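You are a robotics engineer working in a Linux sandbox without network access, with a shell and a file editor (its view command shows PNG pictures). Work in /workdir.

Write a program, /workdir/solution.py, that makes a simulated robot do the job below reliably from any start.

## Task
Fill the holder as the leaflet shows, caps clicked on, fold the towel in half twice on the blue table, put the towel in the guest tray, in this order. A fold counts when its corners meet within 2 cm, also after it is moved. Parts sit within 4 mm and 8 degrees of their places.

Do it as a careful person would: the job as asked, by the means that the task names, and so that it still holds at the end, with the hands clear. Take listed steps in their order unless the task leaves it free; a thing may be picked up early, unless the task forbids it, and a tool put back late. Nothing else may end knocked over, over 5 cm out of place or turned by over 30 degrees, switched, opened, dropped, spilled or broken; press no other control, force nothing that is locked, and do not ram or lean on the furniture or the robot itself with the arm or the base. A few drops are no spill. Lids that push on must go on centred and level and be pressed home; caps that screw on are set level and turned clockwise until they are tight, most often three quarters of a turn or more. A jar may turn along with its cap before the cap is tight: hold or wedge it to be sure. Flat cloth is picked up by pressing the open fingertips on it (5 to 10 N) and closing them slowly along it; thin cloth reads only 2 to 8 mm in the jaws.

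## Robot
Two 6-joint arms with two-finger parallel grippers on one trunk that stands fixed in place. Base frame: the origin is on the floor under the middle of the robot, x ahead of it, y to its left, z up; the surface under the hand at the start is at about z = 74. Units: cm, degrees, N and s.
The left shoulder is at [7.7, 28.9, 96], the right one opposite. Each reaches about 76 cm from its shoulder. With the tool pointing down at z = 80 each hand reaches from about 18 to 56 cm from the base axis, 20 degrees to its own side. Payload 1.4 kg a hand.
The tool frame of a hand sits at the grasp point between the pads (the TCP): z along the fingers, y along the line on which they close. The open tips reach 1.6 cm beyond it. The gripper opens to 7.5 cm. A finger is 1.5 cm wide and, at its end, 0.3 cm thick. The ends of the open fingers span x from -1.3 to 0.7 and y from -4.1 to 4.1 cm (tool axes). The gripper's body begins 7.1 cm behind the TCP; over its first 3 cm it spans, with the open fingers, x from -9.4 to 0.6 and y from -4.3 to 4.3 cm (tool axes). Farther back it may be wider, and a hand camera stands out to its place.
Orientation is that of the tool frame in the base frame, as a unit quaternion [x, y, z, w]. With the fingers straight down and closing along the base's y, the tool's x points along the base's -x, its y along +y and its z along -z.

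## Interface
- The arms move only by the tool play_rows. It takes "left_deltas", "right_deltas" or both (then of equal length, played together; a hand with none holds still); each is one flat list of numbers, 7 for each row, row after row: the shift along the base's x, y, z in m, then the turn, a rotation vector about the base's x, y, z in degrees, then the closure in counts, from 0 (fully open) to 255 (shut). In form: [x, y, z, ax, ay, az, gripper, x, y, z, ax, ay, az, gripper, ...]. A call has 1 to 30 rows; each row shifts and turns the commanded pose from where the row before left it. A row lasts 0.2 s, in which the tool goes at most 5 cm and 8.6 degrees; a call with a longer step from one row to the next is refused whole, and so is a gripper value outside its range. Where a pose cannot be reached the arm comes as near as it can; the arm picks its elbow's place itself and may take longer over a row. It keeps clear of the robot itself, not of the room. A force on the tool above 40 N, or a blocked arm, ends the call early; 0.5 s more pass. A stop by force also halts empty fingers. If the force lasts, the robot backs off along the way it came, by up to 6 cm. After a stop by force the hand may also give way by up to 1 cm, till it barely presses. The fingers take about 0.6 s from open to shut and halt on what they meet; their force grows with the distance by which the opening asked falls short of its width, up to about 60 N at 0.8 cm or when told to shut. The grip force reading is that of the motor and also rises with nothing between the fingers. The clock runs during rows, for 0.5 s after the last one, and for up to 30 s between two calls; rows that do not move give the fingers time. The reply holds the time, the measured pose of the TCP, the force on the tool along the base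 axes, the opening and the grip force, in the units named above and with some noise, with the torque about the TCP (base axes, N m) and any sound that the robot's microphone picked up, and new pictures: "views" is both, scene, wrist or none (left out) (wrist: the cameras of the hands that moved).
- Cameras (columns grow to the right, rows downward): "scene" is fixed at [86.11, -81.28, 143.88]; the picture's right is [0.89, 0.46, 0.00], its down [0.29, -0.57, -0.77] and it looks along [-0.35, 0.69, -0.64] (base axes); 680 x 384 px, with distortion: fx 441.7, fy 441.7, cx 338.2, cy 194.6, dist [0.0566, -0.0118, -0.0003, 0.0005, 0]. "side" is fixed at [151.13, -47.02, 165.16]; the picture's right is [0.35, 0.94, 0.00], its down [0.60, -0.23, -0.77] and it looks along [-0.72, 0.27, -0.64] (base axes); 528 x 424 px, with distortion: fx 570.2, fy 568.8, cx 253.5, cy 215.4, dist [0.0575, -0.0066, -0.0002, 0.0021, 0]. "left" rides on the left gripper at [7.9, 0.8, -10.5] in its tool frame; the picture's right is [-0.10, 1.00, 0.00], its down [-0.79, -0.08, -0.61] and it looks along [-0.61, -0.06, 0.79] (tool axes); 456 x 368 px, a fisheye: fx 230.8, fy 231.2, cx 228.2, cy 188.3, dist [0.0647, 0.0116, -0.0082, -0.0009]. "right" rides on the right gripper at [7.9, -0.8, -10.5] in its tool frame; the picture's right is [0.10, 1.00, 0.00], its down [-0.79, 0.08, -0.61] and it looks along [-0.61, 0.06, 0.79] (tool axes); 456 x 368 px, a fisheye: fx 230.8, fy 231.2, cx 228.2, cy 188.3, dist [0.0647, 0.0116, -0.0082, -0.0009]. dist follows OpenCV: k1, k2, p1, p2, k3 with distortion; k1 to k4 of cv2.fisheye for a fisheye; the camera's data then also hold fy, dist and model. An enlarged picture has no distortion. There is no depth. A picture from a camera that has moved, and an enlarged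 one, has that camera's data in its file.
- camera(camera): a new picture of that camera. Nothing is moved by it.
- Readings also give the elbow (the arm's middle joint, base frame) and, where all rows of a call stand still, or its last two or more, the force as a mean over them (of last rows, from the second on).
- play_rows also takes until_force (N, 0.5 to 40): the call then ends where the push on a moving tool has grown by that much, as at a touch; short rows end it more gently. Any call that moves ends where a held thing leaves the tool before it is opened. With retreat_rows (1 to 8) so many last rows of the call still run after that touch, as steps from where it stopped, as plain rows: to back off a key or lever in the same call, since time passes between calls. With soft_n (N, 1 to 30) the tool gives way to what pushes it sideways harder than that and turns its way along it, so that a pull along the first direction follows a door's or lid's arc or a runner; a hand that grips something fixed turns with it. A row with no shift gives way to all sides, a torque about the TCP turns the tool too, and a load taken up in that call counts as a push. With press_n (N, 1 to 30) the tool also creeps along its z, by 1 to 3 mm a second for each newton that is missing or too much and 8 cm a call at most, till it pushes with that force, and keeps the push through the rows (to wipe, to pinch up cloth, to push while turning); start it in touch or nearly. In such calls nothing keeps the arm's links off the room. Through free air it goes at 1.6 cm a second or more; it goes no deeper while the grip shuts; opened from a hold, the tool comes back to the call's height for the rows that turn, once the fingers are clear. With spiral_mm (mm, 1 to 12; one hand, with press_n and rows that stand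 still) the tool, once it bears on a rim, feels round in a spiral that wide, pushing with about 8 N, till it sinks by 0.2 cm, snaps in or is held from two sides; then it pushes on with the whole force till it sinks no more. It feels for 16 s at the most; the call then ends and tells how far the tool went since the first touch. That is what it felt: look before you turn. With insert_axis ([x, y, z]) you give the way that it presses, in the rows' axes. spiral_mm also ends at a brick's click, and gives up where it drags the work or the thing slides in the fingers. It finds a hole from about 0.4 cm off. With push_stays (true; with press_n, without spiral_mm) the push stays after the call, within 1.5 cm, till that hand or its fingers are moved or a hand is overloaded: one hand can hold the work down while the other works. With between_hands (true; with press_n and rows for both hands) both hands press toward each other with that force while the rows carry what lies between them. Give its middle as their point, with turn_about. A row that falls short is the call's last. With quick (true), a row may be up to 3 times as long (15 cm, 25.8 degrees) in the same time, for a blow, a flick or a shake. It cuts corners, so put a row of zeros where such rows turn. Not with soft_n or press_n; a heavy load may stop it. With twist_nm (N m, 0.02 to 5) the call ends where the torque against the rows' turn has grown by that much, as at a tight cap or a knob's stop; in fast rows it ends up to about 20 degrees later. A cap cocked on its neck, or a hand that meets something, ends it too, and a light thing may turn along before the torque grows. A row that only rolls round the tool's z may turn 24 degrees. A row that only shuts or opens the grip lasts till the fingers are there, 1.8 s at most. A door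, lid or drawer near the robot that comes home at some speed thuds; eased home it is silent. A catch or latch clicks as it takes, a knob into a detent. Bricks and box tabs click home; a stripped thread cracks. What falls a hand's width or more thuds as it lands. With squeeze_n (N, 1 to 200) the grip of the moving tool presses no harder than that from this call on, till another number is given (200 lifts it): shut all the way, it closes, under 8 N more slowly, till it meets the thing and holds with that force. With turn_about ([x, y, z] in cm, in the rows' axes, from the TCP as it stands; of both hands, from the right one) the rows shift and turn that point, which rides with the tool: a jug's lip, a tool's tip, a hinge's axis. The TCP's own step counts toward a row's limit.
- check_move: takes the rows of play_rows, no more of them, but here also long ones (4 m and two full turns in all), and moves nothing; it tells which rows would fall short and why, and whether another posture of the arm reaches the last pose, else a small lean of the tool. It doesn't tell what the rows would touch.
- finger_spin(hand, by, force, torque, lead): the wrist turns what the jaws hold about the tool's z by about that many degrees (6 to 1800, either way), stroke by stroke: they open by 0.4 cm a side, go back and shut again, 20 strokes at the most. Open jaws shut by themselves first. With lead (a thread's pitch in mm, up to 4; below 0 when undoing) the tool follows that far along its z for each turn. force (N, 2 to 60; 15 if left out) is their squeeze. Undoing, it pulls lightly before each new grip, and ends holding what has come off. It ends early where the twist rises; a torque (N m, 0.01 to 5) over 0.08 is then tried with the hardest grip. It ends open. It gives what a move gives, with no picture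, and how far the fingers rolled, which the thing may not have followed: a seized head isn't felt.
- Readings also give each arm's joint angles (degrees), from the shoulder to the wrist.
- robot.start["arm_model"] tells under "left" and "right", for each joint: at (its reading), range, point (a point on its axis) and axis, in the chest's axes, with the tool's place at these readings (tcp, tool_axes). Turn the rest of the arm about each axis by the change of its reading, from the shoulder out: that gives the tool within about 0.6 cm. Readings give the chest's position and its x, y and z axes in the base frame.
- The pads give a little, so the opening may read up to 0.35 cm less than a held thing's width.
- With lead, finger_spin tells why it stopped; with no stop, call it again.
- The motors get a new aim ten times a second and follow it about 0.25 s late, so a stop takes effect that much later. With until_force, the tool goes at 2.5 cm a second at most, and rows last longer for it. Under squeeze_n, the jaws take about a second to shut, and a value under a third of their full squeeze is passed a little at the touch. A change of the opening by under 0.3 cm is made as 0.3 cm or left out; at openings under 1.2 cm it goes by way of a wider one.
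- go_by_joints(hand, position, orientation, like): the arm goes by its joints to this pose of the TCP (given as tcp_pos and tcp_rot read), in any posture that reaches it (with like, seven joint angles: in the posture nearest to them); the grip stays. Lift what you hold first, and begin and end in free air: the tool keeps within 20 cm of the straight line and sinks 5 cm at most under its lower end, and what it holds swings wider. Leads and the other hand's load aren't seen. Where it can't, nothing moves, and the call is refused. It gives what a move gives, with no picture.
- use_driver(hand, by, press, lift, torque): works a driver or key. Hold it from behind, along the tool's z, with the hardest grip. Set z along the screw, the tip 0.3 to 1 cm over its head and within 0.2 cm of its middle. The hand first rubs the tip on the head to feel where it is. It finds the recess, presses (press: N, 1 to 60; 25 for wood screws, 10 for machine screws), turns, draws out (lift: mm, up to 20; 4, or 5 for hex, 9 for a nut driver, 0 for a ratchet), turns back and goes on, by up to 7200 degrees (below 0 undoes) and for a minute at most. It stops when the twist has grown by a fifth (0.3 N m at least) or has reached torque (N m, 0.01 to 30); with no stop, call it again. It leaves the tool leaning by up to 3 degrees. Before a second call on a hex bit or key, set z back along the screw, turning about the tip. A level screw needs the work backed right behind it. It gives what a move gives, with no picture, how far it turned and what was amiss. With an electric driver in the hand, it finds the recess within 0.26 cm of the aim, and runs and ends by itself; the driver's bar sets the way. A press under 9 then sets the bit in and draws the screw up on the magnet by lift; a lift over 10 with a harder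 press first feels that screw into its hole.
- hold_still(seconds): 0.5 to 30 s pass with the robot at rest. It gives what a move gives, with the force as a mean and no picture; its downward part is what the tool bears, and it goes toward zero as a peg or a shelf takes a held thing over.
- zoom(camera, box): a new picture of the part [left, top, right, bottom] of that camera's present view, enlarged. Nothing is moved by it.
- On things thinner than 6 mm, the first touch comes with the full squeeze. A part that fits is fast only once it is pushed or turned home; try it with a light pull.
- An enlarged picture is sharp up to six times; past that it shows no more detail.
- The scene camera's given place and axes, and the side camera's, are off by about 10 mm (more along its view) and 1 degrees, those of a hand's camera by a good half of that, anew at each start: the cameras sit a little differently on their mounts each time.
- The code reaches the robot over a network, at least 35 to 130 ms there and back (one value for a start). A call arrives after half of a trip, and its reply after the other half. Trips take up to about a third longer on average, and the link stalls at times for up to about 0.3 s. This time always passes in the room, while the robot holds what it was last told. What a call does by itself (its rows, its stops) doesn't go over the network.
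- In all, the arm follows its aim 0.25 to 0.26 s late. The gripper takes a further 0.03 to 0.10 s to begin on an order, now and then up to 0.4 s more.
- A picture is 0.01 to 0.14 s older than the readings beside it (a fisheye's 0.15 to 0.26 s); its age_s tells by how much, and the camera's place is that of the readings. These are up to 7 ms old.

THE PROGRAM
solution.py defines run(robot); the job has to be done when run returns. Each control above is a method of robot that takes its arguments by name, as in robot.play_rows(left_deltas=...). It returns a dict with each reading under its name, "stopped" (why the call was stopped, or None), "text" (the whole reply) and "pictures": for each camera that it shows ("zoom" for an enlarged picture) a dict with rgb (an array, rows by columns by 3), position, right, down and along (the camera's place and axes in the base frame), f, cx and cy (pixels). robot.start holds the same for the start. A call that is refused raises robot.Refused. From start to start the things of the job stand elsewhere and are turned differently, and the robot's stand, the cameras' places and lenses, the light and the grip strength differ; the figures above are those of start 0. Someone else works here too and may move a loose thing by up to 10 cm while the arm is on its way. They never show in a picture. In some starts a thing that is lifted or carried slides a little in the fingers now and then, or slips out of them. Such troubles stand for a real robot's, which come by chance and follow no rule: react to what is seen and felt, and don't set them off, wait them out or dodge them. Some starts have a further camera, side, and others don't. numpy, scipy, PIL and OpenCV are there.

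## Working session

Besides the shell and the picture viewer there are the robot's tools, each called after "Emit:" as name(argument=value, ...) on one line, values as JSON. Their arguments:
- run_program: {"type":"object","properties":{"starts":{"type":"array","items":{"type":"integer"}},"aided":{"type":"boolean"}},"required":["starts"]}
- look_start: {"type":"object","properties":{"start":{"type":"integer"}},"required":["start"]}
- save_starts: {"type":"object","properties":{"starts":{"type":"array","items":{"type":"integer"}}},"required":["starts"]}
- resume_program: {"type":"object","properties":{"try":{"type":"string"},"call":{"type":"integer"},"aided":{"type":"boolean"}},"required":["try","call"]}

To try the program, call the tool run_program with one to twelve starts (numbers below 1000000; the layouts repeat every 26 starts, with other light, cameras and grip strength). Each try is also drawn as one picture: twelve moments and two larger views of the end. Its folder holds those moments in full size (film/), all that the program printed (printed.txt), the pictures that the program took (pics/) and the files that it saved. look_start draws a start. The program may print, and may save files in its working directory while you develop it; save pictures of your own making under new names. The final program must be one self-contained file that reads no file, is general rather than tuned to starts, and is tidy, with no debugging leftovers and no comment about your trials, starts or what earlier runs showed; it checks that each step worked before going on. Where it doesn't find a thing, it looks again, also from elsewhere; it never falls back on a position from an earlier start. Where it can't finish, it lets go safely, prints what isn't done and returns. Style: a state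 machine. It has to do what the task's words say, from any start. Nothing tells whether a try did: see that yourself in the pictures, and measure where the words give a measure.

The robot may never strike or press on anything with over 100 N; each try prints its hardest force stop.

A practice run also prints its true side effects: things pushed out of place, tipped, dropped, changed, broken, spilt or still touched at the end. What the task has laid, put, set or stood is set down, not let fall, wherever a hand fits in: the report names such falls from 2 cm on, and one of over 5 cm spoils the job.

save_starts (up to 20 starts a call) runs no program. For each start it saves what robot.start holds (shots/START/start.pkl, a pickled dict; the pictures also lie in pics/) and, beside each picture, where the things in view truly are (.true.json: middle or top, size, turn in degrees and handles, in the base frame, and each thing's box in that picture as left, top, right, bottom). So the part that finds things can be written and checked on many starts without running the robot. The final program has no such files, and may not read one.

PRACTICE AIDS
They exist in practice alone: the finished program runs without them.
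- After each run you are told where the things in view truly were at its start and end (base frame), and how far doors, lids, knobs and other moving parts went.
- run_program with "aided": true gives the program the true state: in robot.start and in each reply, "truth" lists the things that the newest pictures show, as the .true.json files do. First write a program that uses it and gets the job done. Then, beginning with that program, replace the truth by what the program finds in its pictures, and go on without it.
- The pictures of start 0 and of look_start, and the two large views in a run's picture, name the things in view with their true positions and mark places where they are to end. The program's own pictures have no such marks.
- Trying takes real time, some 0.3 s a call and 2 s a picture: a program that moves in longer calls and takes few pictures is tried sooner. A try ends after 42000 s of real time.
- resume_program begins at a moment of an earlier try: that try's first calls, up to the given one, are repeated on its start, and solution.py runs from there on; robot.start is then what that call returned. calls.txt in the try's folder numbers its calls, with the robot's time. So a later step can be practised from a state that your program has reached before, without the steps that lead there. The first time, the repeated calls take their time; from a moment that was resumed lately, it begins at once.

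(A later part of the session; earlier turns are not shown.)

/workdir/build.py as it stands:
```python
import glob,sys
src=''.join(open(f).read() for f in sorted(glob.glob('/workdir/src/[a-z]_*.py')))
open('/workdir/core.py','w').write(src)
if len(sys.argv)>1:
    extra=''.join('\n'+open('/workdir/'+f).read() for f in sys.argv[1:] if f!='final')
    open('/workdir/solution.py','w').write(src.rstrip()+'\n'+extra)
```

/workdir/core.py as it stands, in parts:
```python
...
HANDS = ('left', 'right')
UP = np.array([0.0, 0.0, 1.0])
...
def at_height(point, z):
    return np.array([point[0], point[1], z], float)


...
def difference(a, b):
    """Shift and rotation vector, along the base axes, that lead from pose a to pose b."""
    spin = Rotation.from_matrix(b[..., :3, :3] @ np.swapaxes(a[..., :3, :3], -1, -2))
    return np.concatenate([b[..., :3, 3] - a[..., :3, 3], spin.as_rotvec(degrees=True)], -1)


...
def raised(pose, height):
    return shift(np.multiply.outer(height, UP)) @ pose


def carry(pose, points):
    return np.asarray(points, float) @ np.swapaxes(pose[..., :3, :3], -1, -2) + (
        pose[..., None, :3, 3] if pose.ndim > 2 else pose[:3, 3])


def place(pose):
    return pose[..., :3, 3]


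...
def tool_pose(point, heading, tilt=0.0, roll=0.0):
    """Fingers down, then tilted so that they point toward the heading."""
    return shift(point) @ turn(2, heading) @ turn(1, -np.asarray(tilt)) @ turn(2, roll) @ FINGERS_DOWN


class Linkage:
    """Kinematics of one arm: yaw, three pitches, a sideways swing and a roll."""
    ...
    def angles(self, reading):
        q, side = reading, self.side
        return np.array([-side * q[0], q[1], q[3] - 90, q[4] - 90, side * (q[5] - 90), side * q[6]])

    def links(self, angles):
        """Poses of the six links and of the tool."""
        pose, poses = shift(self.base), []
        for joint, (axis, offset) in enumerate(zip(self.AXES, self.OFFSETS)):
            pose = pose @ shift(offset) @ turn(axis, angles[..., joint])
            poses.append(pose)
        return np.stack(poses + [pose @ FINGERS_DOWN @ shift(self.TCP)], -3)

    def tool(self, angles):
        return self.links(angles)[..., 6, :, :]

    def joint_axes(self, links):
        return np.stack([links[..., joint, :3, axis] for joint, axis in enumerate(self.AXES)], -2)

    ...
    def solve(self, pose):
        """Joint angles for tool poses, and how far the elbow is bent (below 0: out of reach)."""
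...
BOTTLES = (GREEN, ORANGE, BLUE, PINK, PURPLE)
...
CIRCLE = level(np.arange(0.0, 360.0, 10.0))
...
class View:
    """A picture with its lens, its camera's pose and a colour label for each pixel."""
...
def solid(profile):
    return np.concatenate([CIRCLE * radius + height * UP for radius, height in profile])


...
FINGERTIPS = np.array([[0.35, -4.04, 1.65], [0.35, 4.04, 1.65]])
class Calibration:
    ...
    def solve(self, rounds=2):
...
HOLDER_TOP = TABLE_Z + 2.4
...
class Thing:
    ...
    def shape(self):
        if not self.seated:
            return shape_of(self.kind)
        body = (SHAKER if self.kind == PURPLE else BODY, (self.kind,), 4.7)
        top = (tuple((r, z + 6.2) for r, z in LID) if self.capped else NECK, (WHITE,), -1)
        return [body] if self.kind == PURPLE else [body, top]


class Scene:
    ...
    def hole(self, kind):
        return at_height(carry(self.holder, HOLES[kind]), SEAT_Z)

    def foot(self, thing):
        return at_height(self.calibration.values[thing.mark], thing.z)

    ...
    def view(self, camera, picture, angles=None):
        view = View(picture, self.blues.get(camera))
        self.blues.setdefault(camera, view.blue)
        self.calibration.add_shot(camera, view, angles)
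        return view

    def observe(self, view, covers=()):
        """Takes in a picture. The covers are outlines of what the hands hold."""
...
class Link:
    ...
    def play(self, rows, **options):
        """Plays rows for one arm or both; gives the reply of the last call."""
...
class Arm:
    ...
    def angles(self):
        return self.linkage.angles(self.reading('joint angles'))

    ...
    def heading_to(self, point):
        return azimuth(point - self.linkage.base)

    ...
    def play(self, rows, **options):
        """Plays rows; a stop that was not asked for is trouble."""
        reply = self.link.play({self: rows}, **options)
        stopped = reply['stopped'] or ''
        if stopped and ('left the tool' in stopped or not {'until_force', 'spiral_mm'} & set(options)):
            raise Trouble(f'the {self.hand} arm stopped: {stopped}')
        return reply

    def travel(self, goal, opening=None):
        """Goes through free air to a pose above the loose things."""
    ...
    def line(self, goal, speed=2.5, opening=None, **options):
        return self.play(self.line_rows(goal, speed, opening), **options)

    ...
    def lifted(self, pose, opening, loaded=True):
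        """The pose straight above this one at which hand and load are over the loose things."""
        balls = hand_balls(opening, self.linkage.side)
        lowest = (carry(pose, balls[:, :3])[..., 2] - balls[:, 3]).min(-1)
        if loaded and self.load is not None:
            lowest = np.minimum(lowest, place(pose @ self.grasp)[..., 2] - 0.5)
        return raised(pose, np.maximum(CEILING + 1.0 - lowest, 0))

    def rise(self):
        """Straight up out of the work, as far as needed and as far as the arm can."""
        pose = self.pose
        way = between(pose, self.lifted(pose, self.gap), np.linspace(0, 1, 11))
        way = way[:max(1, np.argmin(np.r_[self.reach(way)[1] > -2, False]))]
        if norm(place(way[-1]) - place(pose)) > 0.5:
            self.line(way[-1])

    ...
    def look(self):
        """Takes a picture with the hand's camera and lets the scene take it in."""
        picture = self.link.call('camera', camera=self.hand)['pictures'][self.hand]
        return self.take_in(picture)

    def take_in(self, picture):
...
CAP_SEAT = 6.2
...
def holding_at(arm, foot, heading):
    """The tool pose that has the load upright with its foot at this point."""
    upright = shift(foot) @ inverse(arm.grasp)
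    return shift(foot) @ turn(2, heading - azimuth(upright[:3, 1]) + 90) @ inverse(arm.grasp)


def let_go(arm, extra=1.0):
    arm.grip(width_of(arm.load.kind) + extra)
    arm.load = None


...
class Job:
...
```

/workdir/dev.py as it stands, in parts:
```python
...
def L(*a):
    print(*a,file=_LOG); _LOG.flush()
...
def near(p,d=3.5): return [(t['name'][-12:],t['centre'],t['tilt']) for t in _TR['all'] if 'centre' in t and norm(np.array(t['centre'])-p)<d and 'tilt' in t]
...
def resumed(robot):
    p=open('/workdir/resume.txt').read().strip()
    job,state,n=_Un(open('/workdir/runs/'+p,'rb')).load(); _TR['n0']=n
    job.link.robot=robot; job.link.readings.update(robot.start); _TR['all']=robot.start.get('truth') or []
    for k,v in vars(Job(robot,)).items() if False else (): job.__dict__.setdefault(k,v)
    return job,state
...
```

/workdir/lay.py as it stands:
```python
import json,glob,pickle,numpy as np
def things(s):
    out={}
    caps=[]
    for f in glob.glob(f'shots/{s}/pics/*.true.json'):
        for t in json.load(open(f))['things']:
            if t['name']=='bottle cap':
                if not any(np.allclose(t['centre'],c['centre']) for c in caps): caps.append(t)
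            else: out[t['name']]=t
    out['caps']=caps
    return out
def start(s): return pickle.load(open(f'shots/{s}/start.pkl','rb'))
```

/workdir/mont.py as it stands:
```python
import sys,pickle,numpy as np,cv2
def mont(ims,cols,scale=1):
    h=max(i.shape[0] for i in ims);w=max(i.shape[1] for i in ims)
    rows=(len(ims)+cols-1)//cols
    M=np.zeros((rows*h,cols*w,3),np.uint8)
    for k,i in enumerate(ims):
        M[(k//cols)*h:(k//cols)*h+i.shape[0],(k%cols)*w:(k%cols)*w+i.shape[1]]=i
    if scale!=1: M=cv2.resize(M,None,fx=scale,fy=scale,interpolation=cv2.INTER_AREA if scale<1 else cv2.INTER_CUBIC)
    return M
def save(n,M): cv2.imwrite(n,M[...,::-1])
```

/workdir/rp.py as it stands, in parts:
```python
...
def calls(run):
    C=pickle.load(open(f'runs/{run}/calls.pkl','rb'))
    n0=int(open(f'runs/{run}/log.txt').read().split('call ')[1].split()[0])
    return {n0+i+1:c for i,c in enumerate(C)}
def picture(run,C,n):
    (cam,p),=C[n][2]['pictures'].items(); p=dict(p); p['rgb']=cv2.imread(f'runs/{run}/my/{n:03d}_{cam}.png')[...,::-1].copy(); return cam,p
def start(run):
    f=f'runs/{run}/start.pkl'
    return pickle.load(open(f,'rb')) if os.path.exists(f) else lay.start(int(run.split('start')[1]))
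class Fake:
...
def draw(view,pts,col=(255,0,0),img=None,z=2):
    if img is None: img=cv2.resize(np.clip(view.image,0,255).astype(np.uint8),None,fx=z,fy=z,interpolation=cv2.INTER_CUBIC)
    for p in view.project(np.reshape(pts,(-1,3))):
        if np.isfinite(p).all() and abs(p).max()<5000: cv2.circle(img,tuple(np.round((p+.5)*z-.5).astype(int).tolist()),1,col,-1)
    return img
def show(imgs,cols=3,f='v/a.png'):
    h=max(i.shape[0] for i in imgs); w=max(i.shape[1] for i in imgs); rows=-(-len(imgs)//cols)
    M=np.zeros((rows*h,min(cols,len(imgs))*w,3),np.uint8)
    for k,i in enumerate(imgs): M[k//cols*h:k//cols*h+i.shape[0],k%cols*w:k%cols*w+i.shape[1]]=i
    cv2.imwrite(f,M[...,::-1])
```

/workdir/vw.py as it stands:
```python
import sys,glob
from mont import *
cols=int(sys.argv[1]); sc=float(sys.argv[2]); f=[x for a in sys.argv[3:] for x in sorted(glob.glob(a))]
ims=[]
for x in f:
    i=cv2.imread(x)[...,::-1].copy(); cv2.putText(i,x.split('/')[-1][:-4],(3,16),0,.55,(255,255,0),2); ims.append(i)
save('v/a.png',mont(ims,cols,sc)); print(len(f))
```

View /workdir/v/a.png

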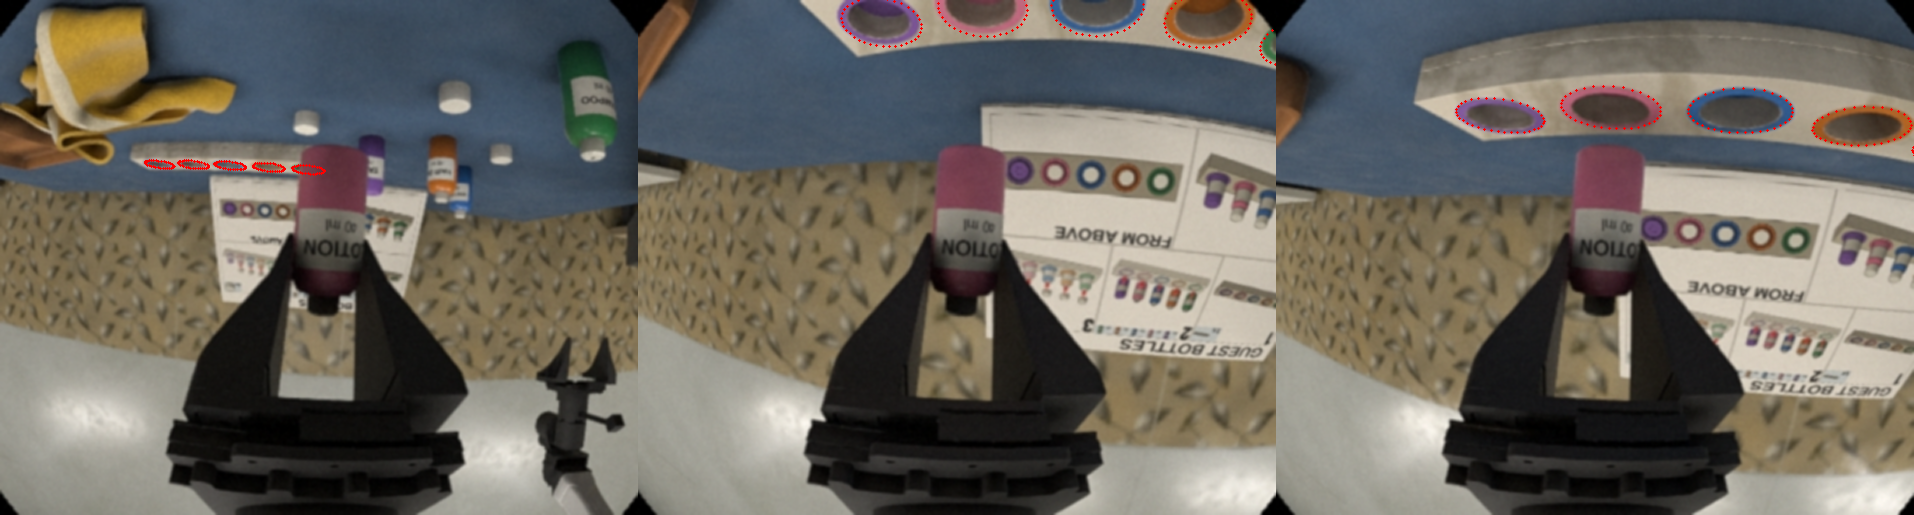

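```bash
cd /workdir && cat > f2.py <<'E'
from rp import *
run='014_start18'; C=calls(run); K=Linkage('left')
for n in range(58,79,2):
    r=C[n][2]; q=K.angles(r['left_joint angles']); Lk=K.links(q); ax=K.joint_axes(Lk)
    F=np.array(r.get('left_mean force',r['left_wrist_force']))
    tau=(np.cross(place(Lk[6])-place(Lk)[:6],F)*ax).sum(1)/100
    print(n,q,r['left_tcp_rot'],r['left_tcp_pos'],F,tau)
E
python f2.py
```

```text
58 [-33.4  60.7 -47.1 -22.5  -0.7  -0.3] [0.289, 0.954, -0.028, 0.073] [47.32, 2.52, 84.55] [ 0.6 -0.1  0.8] [ 0.12 -0.44 -0.33 -0.13  0.04 -0.01]
60 [-33.4  60.8 -46.4 -23.2  -0.7  -0.3] [0.289, 0.954, -0.028, 0.073] [47.35, 2.55, 84.2] [ 0.06 -0.12  0.16] [-0.03 -0.09 -0.07 -0.03 -0.01  0.  ]
62 [-33.4  60.8 -45.5 -24.   -0.7  -0.3] [0.289, 0.954, -0.028, 0.072] [47.31, 2.58, 83.8] [ 0.26 -0.34  0.  ] [-0.07 -0.05 -0.1  -0.1  -0.02  0.01]
64 [-33.4  60.8 -44.7 -24.7  -0.7  -0.3] [0.289, 0.954, -0.028, 0.07] [47.24, 2.62, 83.41] [ 0.07 -0.25 -0.01] [-0.08 -0.02 -0.05 -0.05 -0.03  0.01]
66 [-33.3  61.  -44.8 -25.   -0.7  -0.3] [0.289, 0.954, -0.028, 0.072] [47.34, 2.57, 83.33] [ 0.01 -0.15  1.22] [-0.06 -0.59 -0.32 -0.01 -0.02  0.01]
68 [-33.3  60.7 -44.2 -25.5  -0.7  -0.3] [0.289, 0.954, -0.029, 0.073] [47.35, 2.57, 83.31] [-0.15 -0.19  2.49] [-0.12 -1.18 -0.61  0.02 -0.04  0.01]
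70 [-33.3  60.7 -44.1 -25.6  -0.7  -0.3] [0.289, 0.954, -0.029, 0.073] [47.37, 2.56, 83.27] [ 0.7  -0.75  5.8 ] [-0.12 -2.89 -1.68 -0.21 -0.05  0.01]
72 [-33.3  60.7 -44.1 -25.6  -0.7  -0.3] [0.289, 0.954, -0.029, 0.073] [47.38, 2.55, 83.26] [ 1.19 -0.74  6.24] [ 0.02 -3.15 -1.9  -0.31 -0.    0.  ]
74 [-33.3  60.6 -43.9 -25.8  -0.7  -0.3] [0.289, 0.954, -0.029, 0.074] [47.39, 2.54, 83.24] [ 1.24 -0.95  7.04] [-0.05 -3.55 -2.14 -0.34 -0.03  0.01]
76 [-33.3  60.5 -43.7 -26.   -0.7  -0.3] [0.289, 0.954, -0.029, 0.075] [47.4, 2.53, 83.22] [ 1.03 -0.85  7.66] [-0.07 -3.82 -2.23 -0.29 -0.04  0.01]
78 [-33.3  60.4 -43.5 -26.2  -0.7  -0.3] [0.289, 0.954, -0.029, 0.076] [47.4, 2.55, 83.2] [ 1.08 -0.73  8.65] [-0.01 -4.29 -2.48 -0.28 -0.02  0.  ]
```

```bash
cd /workdir && echo 014_start18/snap/058.pkl > resume.txt && cat > x1.py <<'E'
def main(robot):
    job,_=resumed(robot); sc=job.scene
    arm=job.way.arm; bottle=job.bottle; K=arm.linkage
    over=lambda h: holding_at(arm,sc.foot(bottle)+(CAP_SEAT+h)*UP,job.way.put_heading)
    def rep(tag):
        r=arm.play([[0]*6+[arm.closure]]*3)
        q=arm.angles; Lk=K.links(q); F=np.array(r[arm.hand+'_mean force']); M=np.array(r[arm.hand+'_ft_torque'])
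        tau=((np.cross(place(Lk[6])-place(Lk)[:6],F)/100+M)*K.joint_axes(Lk)).sum(1)
        L('  #',tag,'q',q,'dq',K.solve(arm.command)[0]-q,'tau',tau,'F',F,'d',difference(arm.command,arm.read_pose),near(place(arm.pose),3)[-1:])
    for h in np.arange(0,-7,-.6):
        r=arm.line(over(h),.4); rep('%.1f'%h)
        if 'click' in r['text']: L(r['text'][-300:]); break
    arm.line(over(0.3),1); rep('back')
    let_go(arm); arm.rise(); arm.look()
    p=np.array([52,32,74.]); 
    for tilt in(40,):
        g=tool_pose(p+UP*1.7,arm.heading_to(p),tilt); arm.travel(arm.lifted(g,0),0); arm.line(g); rep('t')
        for h in np.arange(0,-6,-1.):
            arm.line(raised(g,h),.5); rep('%.1f'%h)
        arm.line(raised(g,3),1)
E
python build.py dev.py x1.py
```

```text
(no output)
```

Emit:
resume_program(try="014_start18", call=58, aided=true)

```text
start 18: the program ran to its end; ended at 131 s after 43 calls; force stops 1, the hardest at 44 N; side effects: none; picture: runs/015_start18/film.png
truly, at the start (base frame, cm): mini shampoo bottle middle [40.0, 35.9, 77.6], turned -53.0 degrees; mini hair oil bottle middle [18.2, 33.6, 77.6], turned 150.0 degrees; mini body wash bottle middle [32.5, 33.8, 77.6], turned -35.0 degrees; mini lotion bottle middle [32.7, 43.8, 77.6], turned 28.0 degrees; talc shaker middle [23.7, 18.9, 77.3], turned 108.0 degrees; bottle cap middle [54.5, 48.9, 74.8], turned -144.0 degrees; bottle cap middle [35.9, 27.9, 74.8], turned -83.0 degrees; bottle cap middle [43.9, 27.7, 74.8], turned 75.0 degrees; bottle cap middle [29.4, 20.6, 74.8], turned -170.0 degrees; towel middle [34.2, -0.6, 76.3], its own corners [[34.0, 9.2, 74.3], [30.2, -4.1, 74.3], [30.7, -13.4, 77.0], [42.0, 9.0, 74.3]], 22% lying open; blue table top [49.0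, 8.0, 74.0], turned -90.0 degrees; tray top [36.7, -27.9, 74.5], turned -117.0 degrees; guest tray middle [36.7, -27.9, 75.4], turned -117.0 degrees; bottle holder middle [47.5, 8.0, 75.2], turned -90.0 degrees
truly, at the end (base frame, cm): mini shampoo bottle middle [40.0, 35.9, 77.6], turned -53.0 degrees; mini hair oil bottle middle [18.2, 33.6, 77.6], turned 150.0 degrees; mini body wash bottle middle [32.5, 33.8, 77.6], turned -35.0 degrees; mini lotion bottle middle [47.4, 2.5, 78.4], turned -35.0 degrees; talc shaker middle [23.7, 18.9, 77.3], turned 108.0 degrees; bottle cap middle [54.5, 48.9, 74.8], turned -144.0 degrees; bottle cap middle [35.9, 27.9, 74.8], turned -83.0 degrees; bottle cap middle [47.4, 2.5, 81.9], turned 45.0 degrees; bottle cap middle [29.4, 20.6, 74.8], turned -170.0 degrees; towel middle [34.2, -0.6, 76.3], its own corners [[34.0, 9.2, 74.3], [30.2, -4.1, 74.3], [30.7, -13.4, 77.0], [42.0, 9.0, 74.3]], 22% lying open; blue table top [49.0, 8.0, 74.0], turned -90.0 degrees; tray top [36.7, -27.9, 74.5], turned -117.0 degrees; leaflet middle [68.3, 17.6, 87.3], turned -81.0 degrees; bottle holder middle [47.5, 8.0, 75.2], turned -90.0 degrees; guest tray middle [36.7, -27.9, 75.4], turned -117.0 degrees
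<run_path>.Trouble: the left arm stopped: stopped in row 3 (left hand): the force on the tool passed its limit at 44 N (the readings are from after the stop); the commanded pose is now the measured one
```

```bash
cd /workdir && grep -v "_run_code>main 3" runs/015*/log.txt | grep -E '#|click|sound|Trace|Error|stopped' | cut -c1-300
```

```text
  # 0.0 q [-33.4  60.7 -44.4 -25.3  -0.7  -0.3] dq [ 0.06  0.72  0.09 -0.25  0.18 -0.15] tau [-0.1  -0.73 -0.35  0.04 -0.04  0.03] F [-0.2  -0.16  1.58] d [ 0.02 -0.1   0.57 -0.4  -0.19  0.11] [('bottle cap', [47.6, 2.3, 82.0], 2)]
  # -0.6 q [-33.4  60.2 -43.2 -26.3  -0.7  -0.3] dq [ 0.07  1.4  -0.09 -0.46  0.18 -0.15] tau [ 0.06 -2.19 -1.16 -0.01 -0.01  0.  ] F [0.13 0.06 4.55] d [ 0.03 -0.14  1.14 -0.66 -0.6   0.22] [('bottle cap', [47.6, 2.2, 82.0], 1)]
  # -1.2 q [-33.4  60.2 -43.2 -26.4  -0.7  -0.3] dq [ 0.07  1.62  0.85 -1.52  0.18 -0.16] tau [-0.08 -2.45 -1.27  0.02 -0.04  0.01] F [-0.12 -0.11  5.11] d [ 0.05 -0.17  1.72 -0.68 -0.71  0.11] [('bottle cap', [47.6, 2.2, 82.0], 1)]
  # -1.8 q [-33.3  60.  -42.7 -26.9  -0.7  -0.3] dq [-0.03  2.09  1.22 -2.15  0.18 -0.16] tau [-0.06 -3.34 -1.59  0.21 -0.05  0.  ] F [-0.73  0.37  7.2 ] d [ 0.07 -0.16  2.28 -0.82 -0.78  0.11] [('bottle cap', [47.7, 2.2, 82.0], 1)]
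  # -2.4 q [-33.3  59.6 -41.8 -27.6  -0.7  -0.3] dq [-0.03  2.79  1.11 -2.54  0.18 -0.16] tau [ 0.11 -4.53 -2.21  0.22 -0.    0.04] F [-0.58  0.55  9.72] d [ 0.07 -0.16  2.83 -1.04 -1.09  0.07] [('bottle cap', [47.7, 2.2, 82.0], 1)]
  # -3.0 q [-33.3  59.6 -41.8 -27.9  -0.7  -0.3] dq [-0.03  3.12  1.84 -3.3   0.18 -0.16] tau [ 0.08 -5.87 -2.92  0.21  0.01 -0.  ] F [-0.52  0.53 12.51] d [ 0.14 -0.2   3.41 -1.04 -1.09  0.07] [('bottle cap', [47.7, 2.2, 82.0], 1)]
  # -3.6 q [-33.4  59.1 -40.5 -28.7  -0.7  -0.3] dq [ 0.07  3.99  1.2  -3.54  0.18 -0.16] tau [-0.06 -5.49 -2.34  0.69 -0.08  0.01] F [-2.33  1.43 12.27] d [ 0.08 -0.15  3.88 -1.1  -1.31  0.08] [('bottle cap', [47.7, 2.2, 81.9], 1)]
  # -4.2 q [-33.4  59.1 -40.5 -28.8  -0.7  -0.3] dq [ 0.07  4.39  1.8  -4.44  0.18 -0.16] tau [ 0.14 -7.23 -3.42  0.45 -0.02  0.  ] F [-1.52  1.34 15.59] d [ 0.08 -0.17  4.44 -1.1  -1.31  0.08] [('bottle cap', [47.7, 2.2, 81.9], 1)]
  # -4.8 q [-33.4  59.2 -40.4 -28.9  -0.7  -0.3] dq [ 0.08  4.73  2.25 -5.32  0.18 -0.16] tau [ 0.23 -7.78 -3.62  0.6   0.02  0.  ] F [-1.73  1.68 16.97] d [ 0.1  -0.18  5.02 -1.1  -1.31  0.08] [('bottle cap', [47.7, 2.2, 81.9], 1)]
  # -5.4 q [-33.4  59.2 -40.4 -29.1  -0.7  -0.3] dq [ 0.08  5.19  2.74 -6.07  0.18 -0.17] tau [ 0.29 -8.41 -3.88  0.66  0.03 -0.01] F [-1.97  2.02 18.31] d [ 0.13 -0.22  5.56 -1.25 -1.39  0.08] [('bottle cap', [47.7, 2.2, 81.9], 1)]
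  # -6.0 q [-33.4  58.8 -39.6 -29.9  -0.7  -0.3] dq [ 0.08  6.08  2.37 -6.19  0.18 -0.17] tau [-0.06 -9.09 -4.13  0.79 -0.06  0.01] F [-2.89  1.81 19.91] d [ 0.16 -0.26  6.11 -1.46 -1.68  0.08] [('bottle cap', [47.8, 2.2, 81.9], 2)]
  # -6.6 q [-33.4  58.6 -39.1 -30.5  -0.7  -0.3] dq [ 0.08  6.79  2.26 -6.49  0.18 -0.17] tau [-0.24 -9.87 -4.43  0.92 -0.1   0.02] F [-3.63  1.86 21.69] d [ 0.23 -0.3   6.67 -1.67 -1.99  0.04] [('bottle cap', [47.8, 2.1, 81.9], 3)]
  # back q [-33.3  60.8 -44.2 -26.1  -0.8  -0.4] dq [-0.04  0.55 -0.66  1.16  0.28 -0.05] tau [ 0.13  0.44  0.34  0.13  0.06 -0.  ] F [-0.4   0.55 -0.8 ] d [ 0.26 -0.25  0.16 -0.81 -0.79 -0.  ] [('bottle cap', [47.8, 2.2, 82.0], 4)]
  # t q [   2.8   38.4   25.2 -104.2   -0.6   -0.3] dq [ 0.01  0.42  0.01 -0.03  0.04  0.25] tau [ 0.05 -0.02  0.04  0.05  0.    0.03] F [-0.12  0.05  0.2 ] d [ 0.09  0.    0.31  0.19 -0.38 -0.17] []
  # 0.0 q [   2.8   38.4   25.2 -104.2   -0.6   -0.3] dq [ 0.01  0.42  0.01 -0.03  0.04  0.25] tau [-0.03 -0.06 -0.02 -0.    0.01 -0.03] F [-0.06 -0.03  0.19] d [ 0.09  0.    0.31  0.19 -0.38 -0.17] []
  # -1.0 q [   2.8   39.8   25.3 -105.7   -0.6   -0.3] dq [ 0.02  0.73 -0.02 -0.32  0.04  0.24] tau [ 0.07 -0.69  0.01  0.06  0.03  0.03] F [-1.56 -0.01  2.26] d [ 0.15  0.01  0.52  0.19 -0.39 -0.17] []
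  # -2.0 q [   2.8   39.9   25.3 -105.9   -0.7   -0.4] dq [ 0.03  2.39 -0.03 -1.86  0.13  0.34] tau [ 0.08 -2.92  0.41  0.46  0.   -0.03] F [-7.87 -0.13 10.21] d [ 0.18  0.02  1.44  0.08 -0.54 -0.21] []
  # -3.0 q [   2.8   40.    25.4 -106.1   -0.7   -0.4] dq [ 0.03  4.09 -0.23 -3.36  0.13  0.33] tau [-0.   -5.48  0.59  0.74 -0.02 -0.01] F [-14.17  -0.63  18.87] d [ 0.19 -0.02  2.38  0.12 -0.55 -0.31] []
  # -4.0 q [   2.9   40.2   25.4 -106.4   -0.7   -0.4] dq [-0.06  5.73 -0.42 -4.7   0.13  0.33] tau [ 0.23 -7.59  0.88  1.06  0.05 -0.02] F [-19.76  -0.44  26.3 ] d [ 0.18 -0.01  3.29  0.13 -0.66 -0.31] []
101 t131 main>line 3  l [52.68 32.15 75.48] F[-1.6 -1.   4.2] gap 0.0/0.6 stopped in row 3 (left hand): the force on the tool passed its limit at 44 
Traceback (most recent call last):
<run_path>.Trouble: the left arm stopped: stopped in row 3 (left hand): the force on the tool passed its limit at 44 N (the readings are from after the stop); the commanded pose is now the measured one
```

```bash
cd /workdir && python - <<'E'
from rp import *
for run in('015_start18','014_start18','013_start18'):
    C=pickle.load(open(f'runs/{run}/calls.pkl','rb')); keys={}
    for n,(c,k,r) in enumerate(C):
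        for a in r:
            if not a.startswith(('left_','right_','chest','left joints','right joints')): keys.setdefault(a,[]).append(n)
    print(run,{a:v[:6] for a,v in keys.items()})
C=pickle.load(open(f'runs/015_start18/calls.pkl','rb'))
for n,(c,k,r) in enumerate(C[:31]): print(n,[(t['foot_top_z'],t['tilt'],{a:b for a,b in t.items() if a not in('name','centre','size','yaw','tilt','foot_top_z')}) for t in r['truth'] if 'cap' in t['name'] and t['centre'][2]>80],end=';')
E
ls runs/015_start18/my; python vw.py 1 2 runs/015_start18/my/*.png; python - <<'E'
import cv2
a=cv2.imread('/workdir/runs/013_start18/pics/175_left.png')[120:190,190:260]
import glob
b=cv2.imread(glob.glob('/workdir/runs/015_start18/my/*.png')[0])[60:200,160:300]
import numpy as np
cv2.imwrite('/workdir/v/a.png',np.hstack([cv2.resize(a,(560,560),interpolation=cv2.INTER_CUBIC),cv2.resize(b,(560,560),interpolation=cv2.INTER_CUBIC)]))
E
```

```text
015_start18 {'stopped': [0, 1, 2, 3, 4, 5], 'text': [0, 1, 2, 3, 4, 5], 'time_s': [0, 1, 2, 3, 4, 5], 'truth': [0, 1, 2, 3, 4, 5], 'pictures': [0, 1, 2, 3, 4, 5], 'heard': [12], 'taken': [28], 'stops so far': [42], 'stopped in row 3 (left hand)': [42]}
014_start18 {'stopped': [0, 1, 2, 3, 4, 5], 'text': [0, 1, 2, 3, 4, 5], 'time_s': [0, 1, 3, 5, 7, 9], 'truth': [0, 1, 2, 3, 4, 5], 'pictures': [0, 1, 2, 3, 4, 5], 'taken': [2, 4, 6, 8, 10, 12]}
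013_start18 {'stopped': [0, 1, 2, 3, 4, 5], 'text': [0, 1, 2, 3, 4, 5], 'time_s': [0, 1, 3, 5, 7, 9], 'truth': [0, 1, 2, 3, 4, 5], 'pictures': [0, 1, 2, 3, 4, 5], 'taken': [2, 4, 6, 8, 10, 12], 'the right tool went since the first touch': [52], 'stopped in row 7 (left hand)': [125], 'the left tool went since the first touch': [126, 145], 'stopped in row 5 (left hand)': [145], 'stopped in row 6 (left hand)': [157]}
0 [([81.1, 82.9], 2, {})];1 [([81.1, 82.9], 2, {})];2 [([81.1, 82.9], 1, {})];3 [([81.1, 82.9], 1, {})];4 [([81.1, 82.9], 1, {})];5 [([81.1, 82.9], 1, {})];6 [([81.1, 82.9], 1, {})];7 [([81.1, 82.9], 1, {})];8 [([81.1, 82.8], 1, {})];9 [([81.1, 82.8], 1, {})];10 [([81.1, 82.8], 1, {})];11 [([81.1, 82.8], 1, {})];12 [([81.0, 82.7], 1, {})];13 [([81.0, 82.7], 1, {})];14 [([81.0, 82.7], 1, {})];15 [([81.0, 82.7], 1, {})];16 [([81.0, 82.7], 1, {})];17 [([81.0, 82.7], 1, {})];18 [([81.0, 82.8], 1, {})];19 [([81.0, 82.8], 1, {})];20 [([81.0, 82.8], 2, {})];21 [([81.0, 82.8], 2, {})];22 [([81.0, 82.8], 3, {})];23 [([81.0, 82.8], 3, {})];24 [([81.0, 82.9], 4, {})];25 [([81.0, 82.9], 4, {})];26 [([81.0, 82.7], 0, {})];27 [([81.0, 82.7], 0, {})];28 [([81.0, 82.7], 0, {})];29 [([81.0, 82.7], 0, {})];30 [([81.0, 82.7], 0, {})];087_left.png
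1
```

View /workdir/v/a.png

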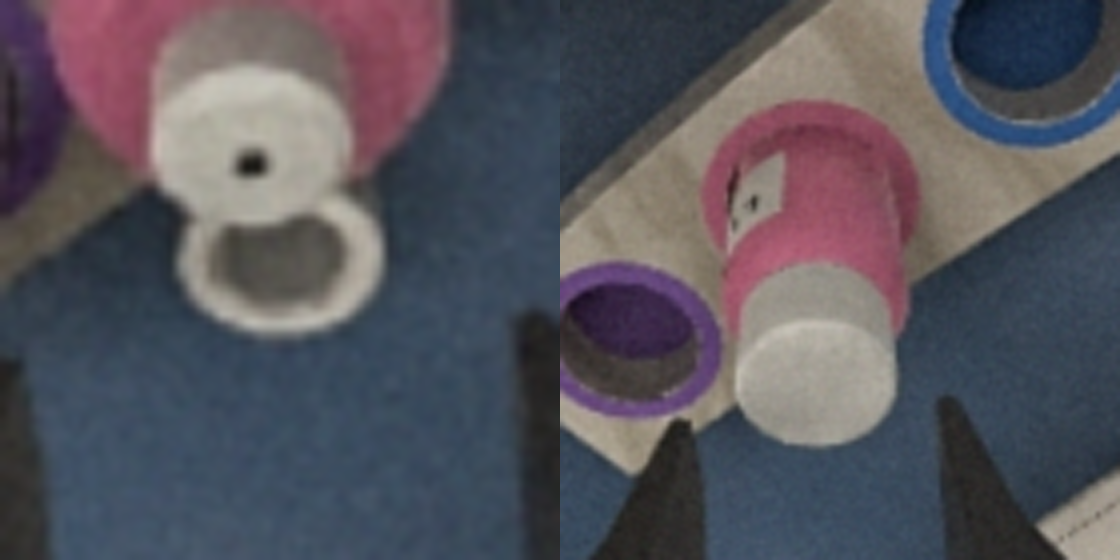

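```bash
cd /workdir && python - <<'E'
from rp import *
C=pickle.load(open(f'runs/015_start18/calls.pkl','rb'))
print(repr(C[12][2]['heard']),C[12][2]['left_wrist_force'],C[12][2]['text'][-200:]); print(C[42][2]['stops so far'],C[28][2]['taken'])
E
```

```text
'snap' [-2.6, 2.2, 12.1] , -27.31, 121.9]
left joints allow a turn about the tool's z of: [120.0, -120.0]
chest position: [-0.02, -0.01, 96.0]
chest axes: [[1.0, 0.0, 0.0003], [0.0, 1.0, 0.0], [-0.0003, 0.0, 1.0]]
heard: snap
1, the hardest at 44 N 
```

```bash
cd /workdir
cat > p5.py <<'E'
from rp import *
run='014_start0'; C=calls(run); job=Job(Fake(run)); sc=job.scene; cal=sc.calibration
P=job.link.readings['pictures']
for cam in('side','scene'):
    if cam in P: sc.observe(sc.view(cam,P[cam]))
ims=[]
def note(n,arm,p):
    b=len(cal.bearings); v=arm.take_in(p)
    print(n,arm.hand,cal.values[sc.holder_mark],len(cal.bearings)-b,cal.values[cal.blocks[arm.hand]][:20],[len(t) for t in cal.tips[arm.hand]])
    if arm.hand=='left':
        im=draw(v,[at_height(sc.hole(k),HOLDER_TOP)+CIRCLE*2.2 for k in BOTTLES],z=1.2)
        for t in sc.things: draw(v,sc.foot(t)+solid(t.shape[0][0])[::2],(0,255,0) if t in v.seen else (255,0,255),im,1.2)
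        draw(v,carry(arm.pose,FINGERTIPS),(0,255,255),im,1.2)
        ims.append(im)
for a in job.arms: note(0,a,P[a.hand])
for n,(c,k,r) in C.items():
    job.link.readings.update(r)
    if c=='camera' and n<27:
        cam,p=picture(run,C,n); note(n,job.arms[HANDS.index(cam)],p)
print(np.array(cal.tips['left'][0]),np.array(cal.tips['left'][1]))
show(ims)
E
python p5.py
```

```text
0 left [ 64.8    3.88 -45.28] 11 [ 1.17  0.25  0.17 -0.28 -0.53  5.06  0.06  0.35  0.13  0.21 -0.32 -0.   -0.45  0.    0.04 -0.01  0.34  0.02  0.08 -0.14] [0, 1]
0 right [ 64.52   3.65 -45.22] 10 [ 0.1   0.38  0.01  1.06 -1.82  1.13  0.06  0.35  0.64  0.12  0.24 -0.06 -0.46  0.    0.01  0.12  0.19  0.04 -0.03 -0.07] [1, 0]
3 right [ 64.21   3.81 -45.19] 7 [ 0.25  0.11  0.28  1.28 -1.27  1.42  0.05  0.34  1.18  0.21 -0.13 -0.17 -0.61  0.   -0.27 -0.07 -0.24  0.16 -0.21 -0.15] [2, 1]
5 right [ 64.04   3.74 -45.2 ] 4 [ 0.31 -0.46  0.76  1.68 -1.    1.2   0.04  0.47  1.58  0.2  -0.63 -0.26 -0.69  0.   -0.2  -0.1  -0.51 -0.05 -0.25 -0.36] [2, 2]
7 right [ 63.83   3.82 -45.14] 9 [ 0.31 -0.84  0.46  2.72 -1.29  1.34  0.08  0.5   1.78  0.35 -0.84 -0.   -1.07  0.   -0.27 -0.14 -0.52 -0.13  0.03 -0.38] [3, 3]
9 right [ 63.76   3.84 -45.08] 6 [ 0.3  -1.19  0.51  2.78 -1.37  1.4   0.1   0.41  1.8   0.37 -0.81  0.1  -1.1   0.   -0.26 -0.15 -0.53 -0.08  0.04 -0.37] [4, 4]
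11 right [ 63.73   3.83 -45.11] 1 [ 0.27 -1.57  0.39  2.97 -1.18  1.72  0.13  0.4   1.85  0.34 -1.02  0.09 -1.17  0.   -0.14 -0.06 -0.52  0.04 -0.29 -0.23] [4, 5]
13 right [ 63.79   3.8  -45.08] 7 [ 0.28 -1.04  0.24  2.96 -1.2   1.72  0.12  0.35  1.85  0.34 -1.01  0.14 -1.39  0.   -0.14 -0.12 -0.58 -0.01 -0.33 -0.16] [4, 6]
16 left [ 63.64   3.75 -44.94] 5 [ 0.31  0.59 -0.72  0.03 -1.49  6.16  0.06  0.33 -0.33  0.27 -0.42  0.21 -0.45  0.    0.43 -0.31 -0.02 -0.04  0.61  0.07] [1, 1]
18 left [ 65.51   3.92 -46.08] 4 [ 3.76  2.44 -5.61  2.06  0.88 -8.18  0.06  0.78 -2.28 -1.15  0.66  0.28  1.1   0.    0.22 -0.36  2.18 -0.22  3.76 -9.19] [2, 2]
20 left [ 64.67   4.79 -45.69] 4 [ 3.16  1.71 -4.62  2.67 -0.04 -5.97  0.02  0.77 -1.78  0.   -0.22  0.28  0.73  0.    0.02 -0.5   1.53 -0.49  3.59 -7.77] [3, 3]
22 left [ 64.6    4.72 -45.52] 6 [ 2.68  0.86 -2.88  1.4  -0.42 -5.39  0.05  1.07 -1.34  0.29 -0.13 -0.01  0.15  0.    0.04 -0.32  1.51  0.27  3.65 -7.7 ] [3, 3]
24 left [ 64.71   5.18 -45.65] 4 [ 2.29  0.38 -1.59  0.28 -0.52 -5.01  0.06  1.05 -1.11  0.4   0.15  0.04 -0.16  0.    0.12 -0.2   1.53  0.75  3.4  -7.88] [3, 4]
26 left [ 64.49   4.79 -45.21] 5 [ 1.38 -0.48  0.18 -0.45 -1.55 -0.67  0.08  1.07  0.21  0.56 -0.16 -0.13 -0.53  0.   -0.15 -0.57  0.78  0.36  3.17 -4.3 ] [4, 5]
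[[-0.35 -0.15  0.92]
 [-0.4  -0.12  0.91]
 [-0.29 -0.03  0.96]
 [-0.31 -0.02  0.95]] [[ 0.24 -0.06  0.97]
 [ 0.24 -0.06  0.97]
 [ 0.21 -0.11  0.97]
 [ 0.24 -0.06  0.97]
 [ 0.33 -0.15  0.93]]
```

View /workdir/v/a.png

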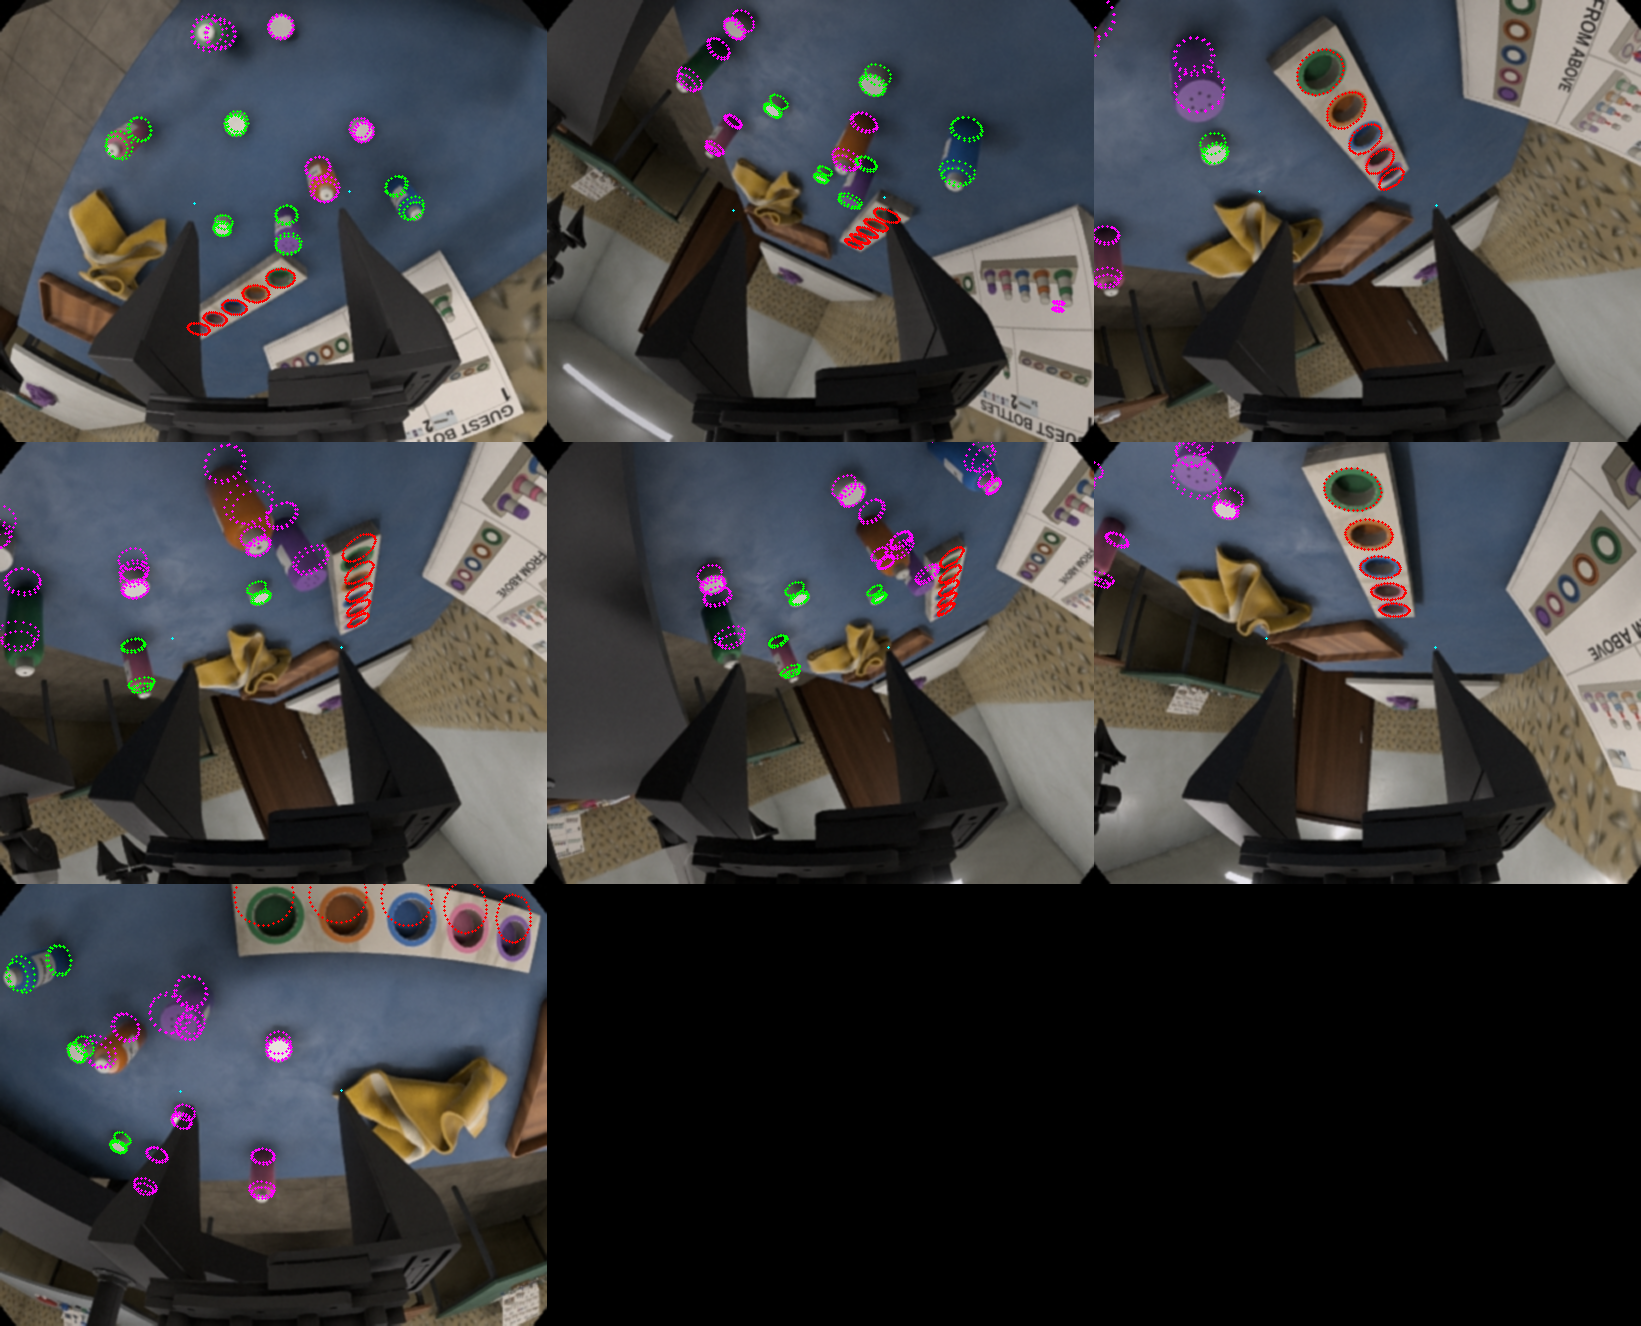

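```bash
cd /workdir && grep things runs/014_start18/log.txt; cat > p6.py <<'E'
from rp import *
ims=[]
for run in('014_start0','014_start18'):
  C=calls(run); S=start(run)
  for h in HANDS:
    vs=[View(S['pictures'][h])]+[View(picture(run,C,n)[1]) for n in C if C[n][0]=='camera' and C[n][1]['camera']==h and n<27]
    st=np.array([v.image.max(-1) for v in vs])
    for comp in (st.max(0),np.sort(st,0)[-2],st.mean(0)):
        ims.append(cv2.resize(np.repeat(np.clip(comp[140:260,110:340,None]*1.5,0,255),3,2).astype(np.uint8),None,fx=2.2,fy=2.2,interpolation=cv2.INTER_CUBIC))
show(ims)
E
python p6.py
```

```text
   things [(0, [39.3, 35.7], 7.8), (3, [32.1, 43.6], 6.8), (4, [23.1, 18.7], 6.2), (5, [54.0, 48.7], 7.9), (5, [43.3, 27.5], 10.1), (2, [31.8, 33.6], 5.3), (5, [35.3, 27.8], 8.0), (5, [28.8, 20.5], 5.4), (1, [17.5, 33.5], 1.0)]
```

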